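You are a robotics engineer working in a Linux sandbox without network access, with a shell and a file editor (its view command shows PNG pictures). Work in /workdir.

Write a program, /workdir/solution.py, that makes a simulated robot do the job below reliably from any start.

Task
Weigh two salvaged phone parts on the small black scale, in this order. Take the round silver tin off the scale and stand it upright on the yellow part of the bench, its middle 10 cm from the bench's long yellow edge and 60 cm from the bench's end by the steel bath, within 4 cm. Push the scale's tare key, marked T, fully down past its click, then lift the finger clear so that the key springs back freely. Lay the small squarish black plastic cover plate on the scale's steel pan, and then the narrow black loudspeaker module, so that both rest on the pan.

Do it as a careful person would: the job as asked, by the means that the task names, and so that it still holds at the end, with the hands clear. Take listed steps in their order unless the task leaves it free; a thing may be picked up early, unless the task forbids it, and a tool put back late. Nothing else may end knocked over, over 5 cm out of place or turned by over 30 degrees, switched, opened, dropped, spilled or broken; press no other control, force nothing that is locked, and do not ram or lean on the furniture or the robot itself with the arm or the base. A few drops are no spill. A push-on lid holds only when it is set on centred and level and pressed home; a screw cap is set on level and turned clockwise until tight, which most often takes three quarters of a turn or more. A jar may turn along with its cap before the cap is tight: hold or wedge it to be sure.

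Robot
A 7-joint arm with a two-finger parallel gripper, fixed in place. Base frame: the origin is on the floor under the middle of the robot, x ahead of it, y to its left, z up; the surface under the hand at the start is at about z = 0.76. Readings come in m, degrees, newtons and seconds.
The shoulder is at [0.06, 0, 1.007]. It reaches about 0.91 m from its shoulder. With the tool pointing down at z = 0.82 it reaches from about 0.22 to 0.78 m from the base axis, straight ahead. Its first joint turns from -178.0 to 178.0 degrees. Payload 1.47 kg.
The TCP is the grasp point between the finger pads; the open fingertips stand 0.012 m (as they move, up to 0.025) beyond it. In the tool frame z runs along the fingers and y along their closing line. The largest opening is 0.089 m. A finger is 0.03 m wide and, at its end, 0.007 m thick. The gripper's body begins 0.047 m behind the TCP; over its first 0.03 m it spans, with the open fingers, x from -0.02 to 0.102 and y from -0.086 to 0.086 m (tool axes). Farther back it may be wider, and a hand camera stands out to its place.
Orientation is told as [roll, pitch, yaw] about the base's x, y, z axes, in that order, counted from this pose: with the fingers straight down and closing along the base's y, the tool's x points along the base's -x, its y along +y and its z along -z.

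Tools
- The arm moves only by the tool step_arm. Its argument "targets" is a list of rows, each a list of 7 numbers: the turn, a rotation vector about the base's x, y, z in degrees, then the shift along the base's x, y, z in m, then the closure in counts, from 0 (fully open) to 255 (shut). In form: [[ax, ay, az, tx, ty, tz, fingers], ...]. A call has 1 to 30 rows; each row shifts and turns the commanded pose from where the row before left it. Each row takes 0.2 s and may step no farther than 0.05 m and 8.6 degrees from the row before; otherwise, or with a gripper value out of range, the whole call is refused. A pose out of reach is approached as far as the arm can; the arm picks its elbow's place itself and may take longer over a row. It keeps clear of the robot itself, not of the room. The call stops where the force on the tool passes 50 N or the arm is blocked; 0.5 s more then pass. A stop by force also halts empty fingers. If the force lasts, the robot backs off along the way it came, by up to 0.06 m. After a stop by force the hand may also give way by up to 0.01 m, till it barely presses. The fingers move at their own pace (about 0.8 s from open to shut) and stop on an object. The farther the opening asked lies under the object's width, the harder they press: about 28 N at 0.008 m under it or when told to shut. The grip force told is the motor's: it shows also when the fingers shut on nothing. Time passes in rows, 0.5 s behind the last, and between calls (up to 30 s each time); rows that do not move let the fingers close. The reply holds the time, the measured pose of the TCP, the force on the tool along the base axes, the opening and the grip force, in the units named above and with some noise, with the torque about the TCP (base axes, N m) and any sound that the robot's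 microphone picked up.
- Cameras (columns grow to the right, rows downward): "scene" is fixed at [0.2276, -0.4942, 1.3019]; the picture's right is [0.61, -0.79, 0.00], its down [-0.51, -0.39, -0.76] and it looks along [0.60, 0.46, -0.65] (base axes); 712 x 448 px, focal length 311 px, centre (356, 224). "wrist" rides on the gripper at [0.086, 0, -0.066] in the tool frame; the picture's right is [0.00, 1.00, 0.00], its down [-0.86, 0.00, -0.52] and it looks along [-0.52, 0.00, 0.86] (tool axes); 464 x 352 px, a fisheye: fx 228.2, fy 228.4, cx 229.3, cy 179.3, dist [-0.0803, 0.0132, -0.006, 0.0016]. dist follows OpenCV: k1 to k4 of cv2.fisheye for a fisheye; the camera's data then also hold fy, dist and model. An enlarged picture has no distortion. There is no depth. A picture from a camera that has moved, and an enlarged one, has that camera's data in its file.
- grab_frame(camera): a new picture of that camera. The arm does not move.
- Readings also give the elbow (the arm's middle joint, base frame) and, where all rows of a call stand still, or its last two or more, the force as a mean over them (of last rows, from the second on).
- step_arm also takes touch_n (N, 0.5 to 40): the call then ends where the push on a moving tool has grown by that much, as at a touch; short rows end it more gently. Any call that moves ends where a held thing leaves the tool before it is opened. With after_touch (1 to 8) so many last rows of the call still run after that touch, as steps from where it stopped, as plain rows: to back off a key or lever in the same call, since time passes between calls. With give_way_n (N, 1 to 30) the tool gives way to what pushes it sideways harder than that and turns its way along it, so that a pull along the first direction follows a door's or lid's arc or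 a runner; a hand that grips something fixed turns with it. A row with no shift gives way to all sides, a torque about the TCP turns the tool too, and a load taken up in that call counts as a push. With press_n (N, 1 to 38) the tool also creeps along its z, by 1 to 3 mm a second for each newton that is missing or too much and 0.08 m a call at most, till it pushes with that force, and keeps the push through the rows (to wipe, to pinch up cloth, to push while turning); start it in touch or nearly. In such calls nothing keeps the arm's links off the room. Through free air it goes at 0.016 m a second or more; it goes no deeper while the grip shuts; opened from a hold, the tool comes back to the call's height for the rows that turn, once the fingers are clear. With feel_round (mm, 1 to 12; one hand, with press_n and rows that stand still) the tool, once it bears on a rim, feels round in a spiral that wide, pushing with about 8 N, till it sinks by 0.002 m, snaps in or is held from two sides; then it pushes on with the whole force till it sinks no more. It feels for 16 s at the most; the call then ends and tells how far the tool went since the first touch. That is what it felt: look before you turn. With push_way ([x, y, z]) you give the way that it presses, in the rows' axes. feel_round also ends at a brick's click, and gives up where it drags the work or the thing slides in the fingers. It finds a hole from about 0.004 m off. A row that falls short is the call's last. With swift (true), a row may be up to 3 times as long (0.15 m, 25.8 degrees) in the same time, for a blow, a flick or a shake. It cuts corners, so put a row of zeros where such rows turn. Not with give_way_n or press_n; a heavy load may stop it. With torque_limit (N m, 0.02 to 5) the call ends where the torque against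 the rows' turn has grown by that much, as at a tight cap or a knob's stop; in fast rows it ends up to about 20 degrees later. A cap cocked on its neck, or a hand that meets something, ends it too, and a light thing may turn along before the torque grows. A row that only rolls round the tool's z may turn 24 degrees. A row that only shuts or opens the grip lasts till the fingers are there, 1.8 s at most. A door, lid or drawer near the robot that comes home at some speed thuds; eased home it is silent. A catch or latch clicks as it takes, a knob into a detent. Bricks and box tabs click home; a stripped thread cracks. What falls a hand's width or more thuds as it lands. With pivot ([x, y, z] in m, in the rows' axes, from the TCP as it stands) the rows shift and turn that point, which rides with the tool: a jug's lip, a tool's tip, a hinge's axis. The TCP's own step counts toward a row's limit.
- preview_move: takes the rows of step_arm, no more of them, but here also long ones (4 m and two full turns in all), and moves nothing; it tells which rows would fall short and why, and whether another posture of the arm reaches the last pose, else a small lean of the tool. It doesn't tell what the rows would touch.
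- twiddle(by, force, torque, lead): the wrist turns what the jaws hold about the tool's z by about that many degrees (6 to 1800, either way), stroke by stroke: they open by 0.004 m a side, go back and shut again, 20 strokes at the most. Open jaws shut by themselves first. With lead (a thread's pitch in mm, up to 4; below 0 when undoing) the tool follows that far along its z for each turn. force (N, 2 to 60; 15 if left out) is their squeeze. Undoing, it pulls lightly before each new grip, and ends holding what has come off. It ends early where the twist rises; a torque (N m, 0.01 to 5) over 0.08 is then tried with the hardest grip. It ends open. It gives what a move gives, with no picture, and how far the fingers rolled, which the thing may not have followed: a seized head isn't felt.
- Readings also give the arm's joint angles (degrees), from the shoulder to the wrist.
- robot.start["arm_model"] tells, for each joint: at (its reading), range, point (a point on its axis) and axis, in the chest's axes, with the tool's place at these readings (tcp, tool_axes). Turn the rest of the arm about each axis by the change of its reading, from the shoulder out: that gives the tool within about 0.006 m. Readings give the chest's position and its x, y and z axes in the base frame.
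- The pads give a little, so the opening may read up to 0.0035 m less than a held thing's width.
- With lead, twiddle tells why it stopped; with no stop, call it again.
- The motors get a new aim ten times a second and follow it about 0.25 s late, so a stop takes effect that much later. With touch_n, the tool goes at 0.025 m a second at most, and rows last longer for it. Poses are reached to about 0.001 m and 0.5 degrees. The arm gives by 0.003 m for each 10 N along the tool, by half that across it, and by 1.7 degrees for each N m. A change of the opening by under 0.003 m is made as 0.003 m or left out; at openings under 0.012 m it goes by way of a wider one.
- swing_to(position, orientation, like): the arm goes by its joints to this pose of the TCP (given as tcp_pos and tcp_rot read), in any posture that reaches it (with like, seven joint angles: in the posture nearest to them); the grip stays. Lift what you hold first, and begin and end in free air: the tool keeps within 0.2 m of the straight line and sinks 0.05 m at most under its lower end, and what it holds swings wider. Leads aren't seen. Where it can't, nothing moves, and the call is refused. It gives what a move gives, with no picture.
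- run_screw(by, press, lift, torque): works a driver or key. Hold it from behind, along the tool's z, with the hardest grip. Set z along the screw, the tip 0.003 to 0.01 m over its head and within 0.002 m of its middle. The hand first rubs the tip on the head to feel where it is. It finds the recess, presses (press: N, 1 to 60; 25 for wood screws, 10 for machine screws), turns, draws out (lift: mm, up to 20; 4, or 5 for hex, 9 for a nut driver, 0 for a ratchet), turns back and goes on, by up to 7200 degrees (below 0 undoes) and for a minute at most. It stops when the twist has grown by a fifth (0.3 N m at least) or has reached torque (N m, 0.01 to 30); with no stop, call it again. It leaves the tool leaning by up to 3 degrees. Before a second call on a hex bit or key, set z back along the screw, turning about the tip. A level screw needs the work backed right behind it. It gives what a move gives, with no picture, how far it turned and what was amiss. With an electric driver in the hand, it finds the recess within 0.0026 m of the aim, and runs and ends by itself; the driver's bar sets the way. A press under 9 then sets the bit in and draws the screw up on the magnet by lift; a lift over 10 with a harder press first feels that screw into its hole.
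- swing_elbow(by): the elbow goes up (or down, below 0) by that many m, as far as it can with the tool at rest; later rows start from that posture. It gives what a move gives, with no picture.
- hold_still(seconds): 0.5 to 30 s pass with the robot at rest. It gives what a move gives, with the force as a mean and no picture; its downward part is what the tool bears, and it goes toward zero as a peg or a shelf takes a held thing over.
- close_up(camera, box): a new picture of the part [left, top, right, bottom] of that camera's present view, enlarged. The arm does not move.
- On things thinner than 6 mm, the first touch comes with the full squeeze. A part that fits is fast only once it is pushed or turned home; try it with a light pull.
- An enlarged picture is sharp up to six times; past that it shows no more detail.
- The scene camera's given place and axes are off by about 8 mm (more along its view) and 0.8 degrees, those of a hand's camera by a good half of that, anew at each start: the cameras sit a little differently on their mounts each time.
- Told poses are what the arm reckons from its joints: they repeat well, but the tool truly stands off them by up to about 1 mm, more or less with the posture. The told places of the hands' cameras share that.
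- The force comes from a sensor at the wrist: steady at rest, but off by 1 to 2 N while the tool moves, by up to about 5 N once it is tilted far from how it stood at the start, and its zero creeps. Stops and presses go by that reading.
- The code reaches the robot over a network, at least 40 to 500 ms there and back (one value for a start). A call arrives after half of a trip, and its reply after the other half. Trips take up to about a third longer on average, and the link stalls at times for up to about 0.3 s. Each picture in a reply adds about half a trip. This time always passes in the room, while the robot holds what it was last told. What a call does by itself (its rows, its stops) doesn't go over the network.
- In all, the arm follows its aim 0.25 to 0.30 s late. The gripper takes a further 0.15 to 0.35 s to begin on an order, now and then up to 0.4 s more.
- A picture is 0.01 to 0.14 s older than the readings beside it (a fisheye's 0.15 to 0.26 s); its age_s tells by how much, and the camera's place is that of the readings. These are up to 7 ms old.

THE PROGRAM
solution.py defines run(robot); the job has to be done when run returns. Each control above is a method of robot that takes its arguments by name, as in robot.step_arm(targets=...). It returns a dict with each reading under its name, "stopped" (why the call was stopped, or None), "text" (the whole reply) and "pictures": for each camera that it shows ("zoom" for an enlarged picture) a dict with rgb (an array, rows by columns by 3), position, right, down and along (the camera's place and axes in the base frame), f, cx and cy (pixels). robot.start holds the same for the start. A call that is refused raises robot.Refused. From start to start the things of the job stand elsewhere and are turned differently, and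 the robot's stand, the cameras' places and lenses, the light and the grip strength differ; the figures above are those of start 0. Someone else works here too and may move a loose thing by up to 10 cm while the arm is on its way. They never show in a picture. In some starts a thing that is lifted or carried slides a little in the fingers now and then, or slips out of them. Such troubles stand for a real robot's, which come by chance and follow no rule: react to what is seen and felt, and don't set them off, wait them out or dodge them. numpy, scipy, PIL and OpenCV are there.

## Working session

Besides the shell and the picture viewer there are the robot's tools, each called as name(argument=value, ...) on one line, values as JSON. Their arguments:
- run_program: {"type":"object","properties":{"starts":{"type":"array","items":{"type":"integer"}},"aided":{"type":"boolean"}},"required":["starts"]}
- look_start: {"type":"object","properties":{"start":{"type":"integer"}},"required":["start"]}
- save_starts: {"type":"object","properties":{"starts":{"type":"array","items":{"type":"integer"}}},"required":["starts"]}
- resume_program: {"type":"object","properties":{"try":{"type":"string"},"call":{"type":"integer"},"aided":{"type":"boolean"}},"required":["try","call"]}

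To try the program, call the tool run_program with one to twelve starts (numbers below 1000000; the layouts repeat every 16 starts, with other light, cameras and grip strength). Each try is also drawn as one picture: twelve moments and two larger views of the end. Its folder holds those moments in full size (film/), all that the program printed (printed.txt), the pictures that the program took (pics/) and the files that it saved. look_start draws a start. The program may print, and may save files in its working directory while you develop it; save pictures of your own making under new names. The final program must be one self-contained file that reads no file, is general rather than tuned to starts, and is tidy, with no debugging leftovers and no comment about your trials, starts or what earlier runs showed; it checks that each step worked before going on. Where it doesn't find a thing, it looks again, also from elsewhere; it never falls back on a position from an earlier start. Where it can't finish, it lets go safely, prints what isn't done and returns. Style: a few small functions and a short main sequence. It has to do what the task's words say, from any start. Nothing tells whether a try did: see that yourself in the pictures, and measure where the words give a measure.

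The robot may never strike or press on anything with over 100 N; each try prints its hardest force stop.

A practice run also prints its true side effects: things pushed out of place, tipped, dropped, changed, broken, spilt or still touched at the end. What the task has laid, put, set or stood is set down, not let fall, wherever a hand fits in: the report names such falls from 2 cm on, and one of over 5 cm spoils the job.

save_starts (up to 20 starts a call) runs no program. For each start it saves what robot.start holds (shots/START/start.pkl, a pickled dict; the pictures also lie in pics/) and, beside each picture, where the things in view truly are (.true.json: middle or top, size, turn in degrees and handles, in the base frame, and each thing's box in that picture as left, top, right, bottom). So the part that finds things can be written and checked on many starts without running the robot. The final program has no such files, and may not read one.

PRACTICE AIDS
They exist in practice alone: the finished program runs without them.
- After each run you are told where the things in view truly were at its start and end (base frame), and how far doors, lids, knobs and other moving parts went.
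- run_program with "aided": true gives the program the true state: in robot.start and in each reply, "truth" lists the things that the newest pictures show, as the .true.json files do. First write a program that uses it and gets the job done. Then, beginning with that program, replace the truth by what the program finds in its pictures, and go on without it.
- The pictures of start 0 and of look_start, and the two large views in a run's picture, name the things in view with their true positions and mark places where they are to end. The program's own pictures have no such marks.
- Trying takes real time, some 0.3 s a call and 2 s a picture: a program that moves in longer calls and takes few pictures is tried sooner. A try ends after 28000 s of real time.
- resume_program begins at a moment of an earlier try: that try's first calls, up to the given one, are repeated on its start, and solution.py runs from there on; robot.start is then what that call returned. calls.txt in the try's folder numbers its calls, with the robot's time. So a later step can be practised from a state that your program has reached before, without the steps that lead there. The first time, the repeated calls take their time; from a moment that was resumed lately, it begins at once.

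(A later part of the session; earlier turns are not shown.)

```bash
cd /workdir && cmp solution.py main_v6.py && echo same && python3 -m py_compile solution.py && wc -l solution.py && grep -nE "open\(|pickle|truth|imwrite|np\.load|np\.save|^import|^from" solution.py; grep -n "#" solution.py | head -40
```

```text
same
820 solution.py
6:from collections import namedtuple
7:from dataclasses import dataclass
8:from functools import partial
9:from itertools import product, starmap
11:import cv2
12:import numpy as np
13:from scipy.ndimage import maximum_filter1d, uniform_filter1d
14:from scipy.optimize import least_squares
15:from scipy.spatial.transform import Rotation
37:# ---------------------------------------------------------------- plane geometry
83:# ---------------------------------------------------------------- the things
113:# ---------------------------------------------------------------- pictures
248:# ---------------------------------------------------------------- the arm
377:# ---------------------------------------------------------------- what stands where
517:# ---------------------------------------------------------------- planning
677:# ---------------------------------------------------------------- the steps
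```

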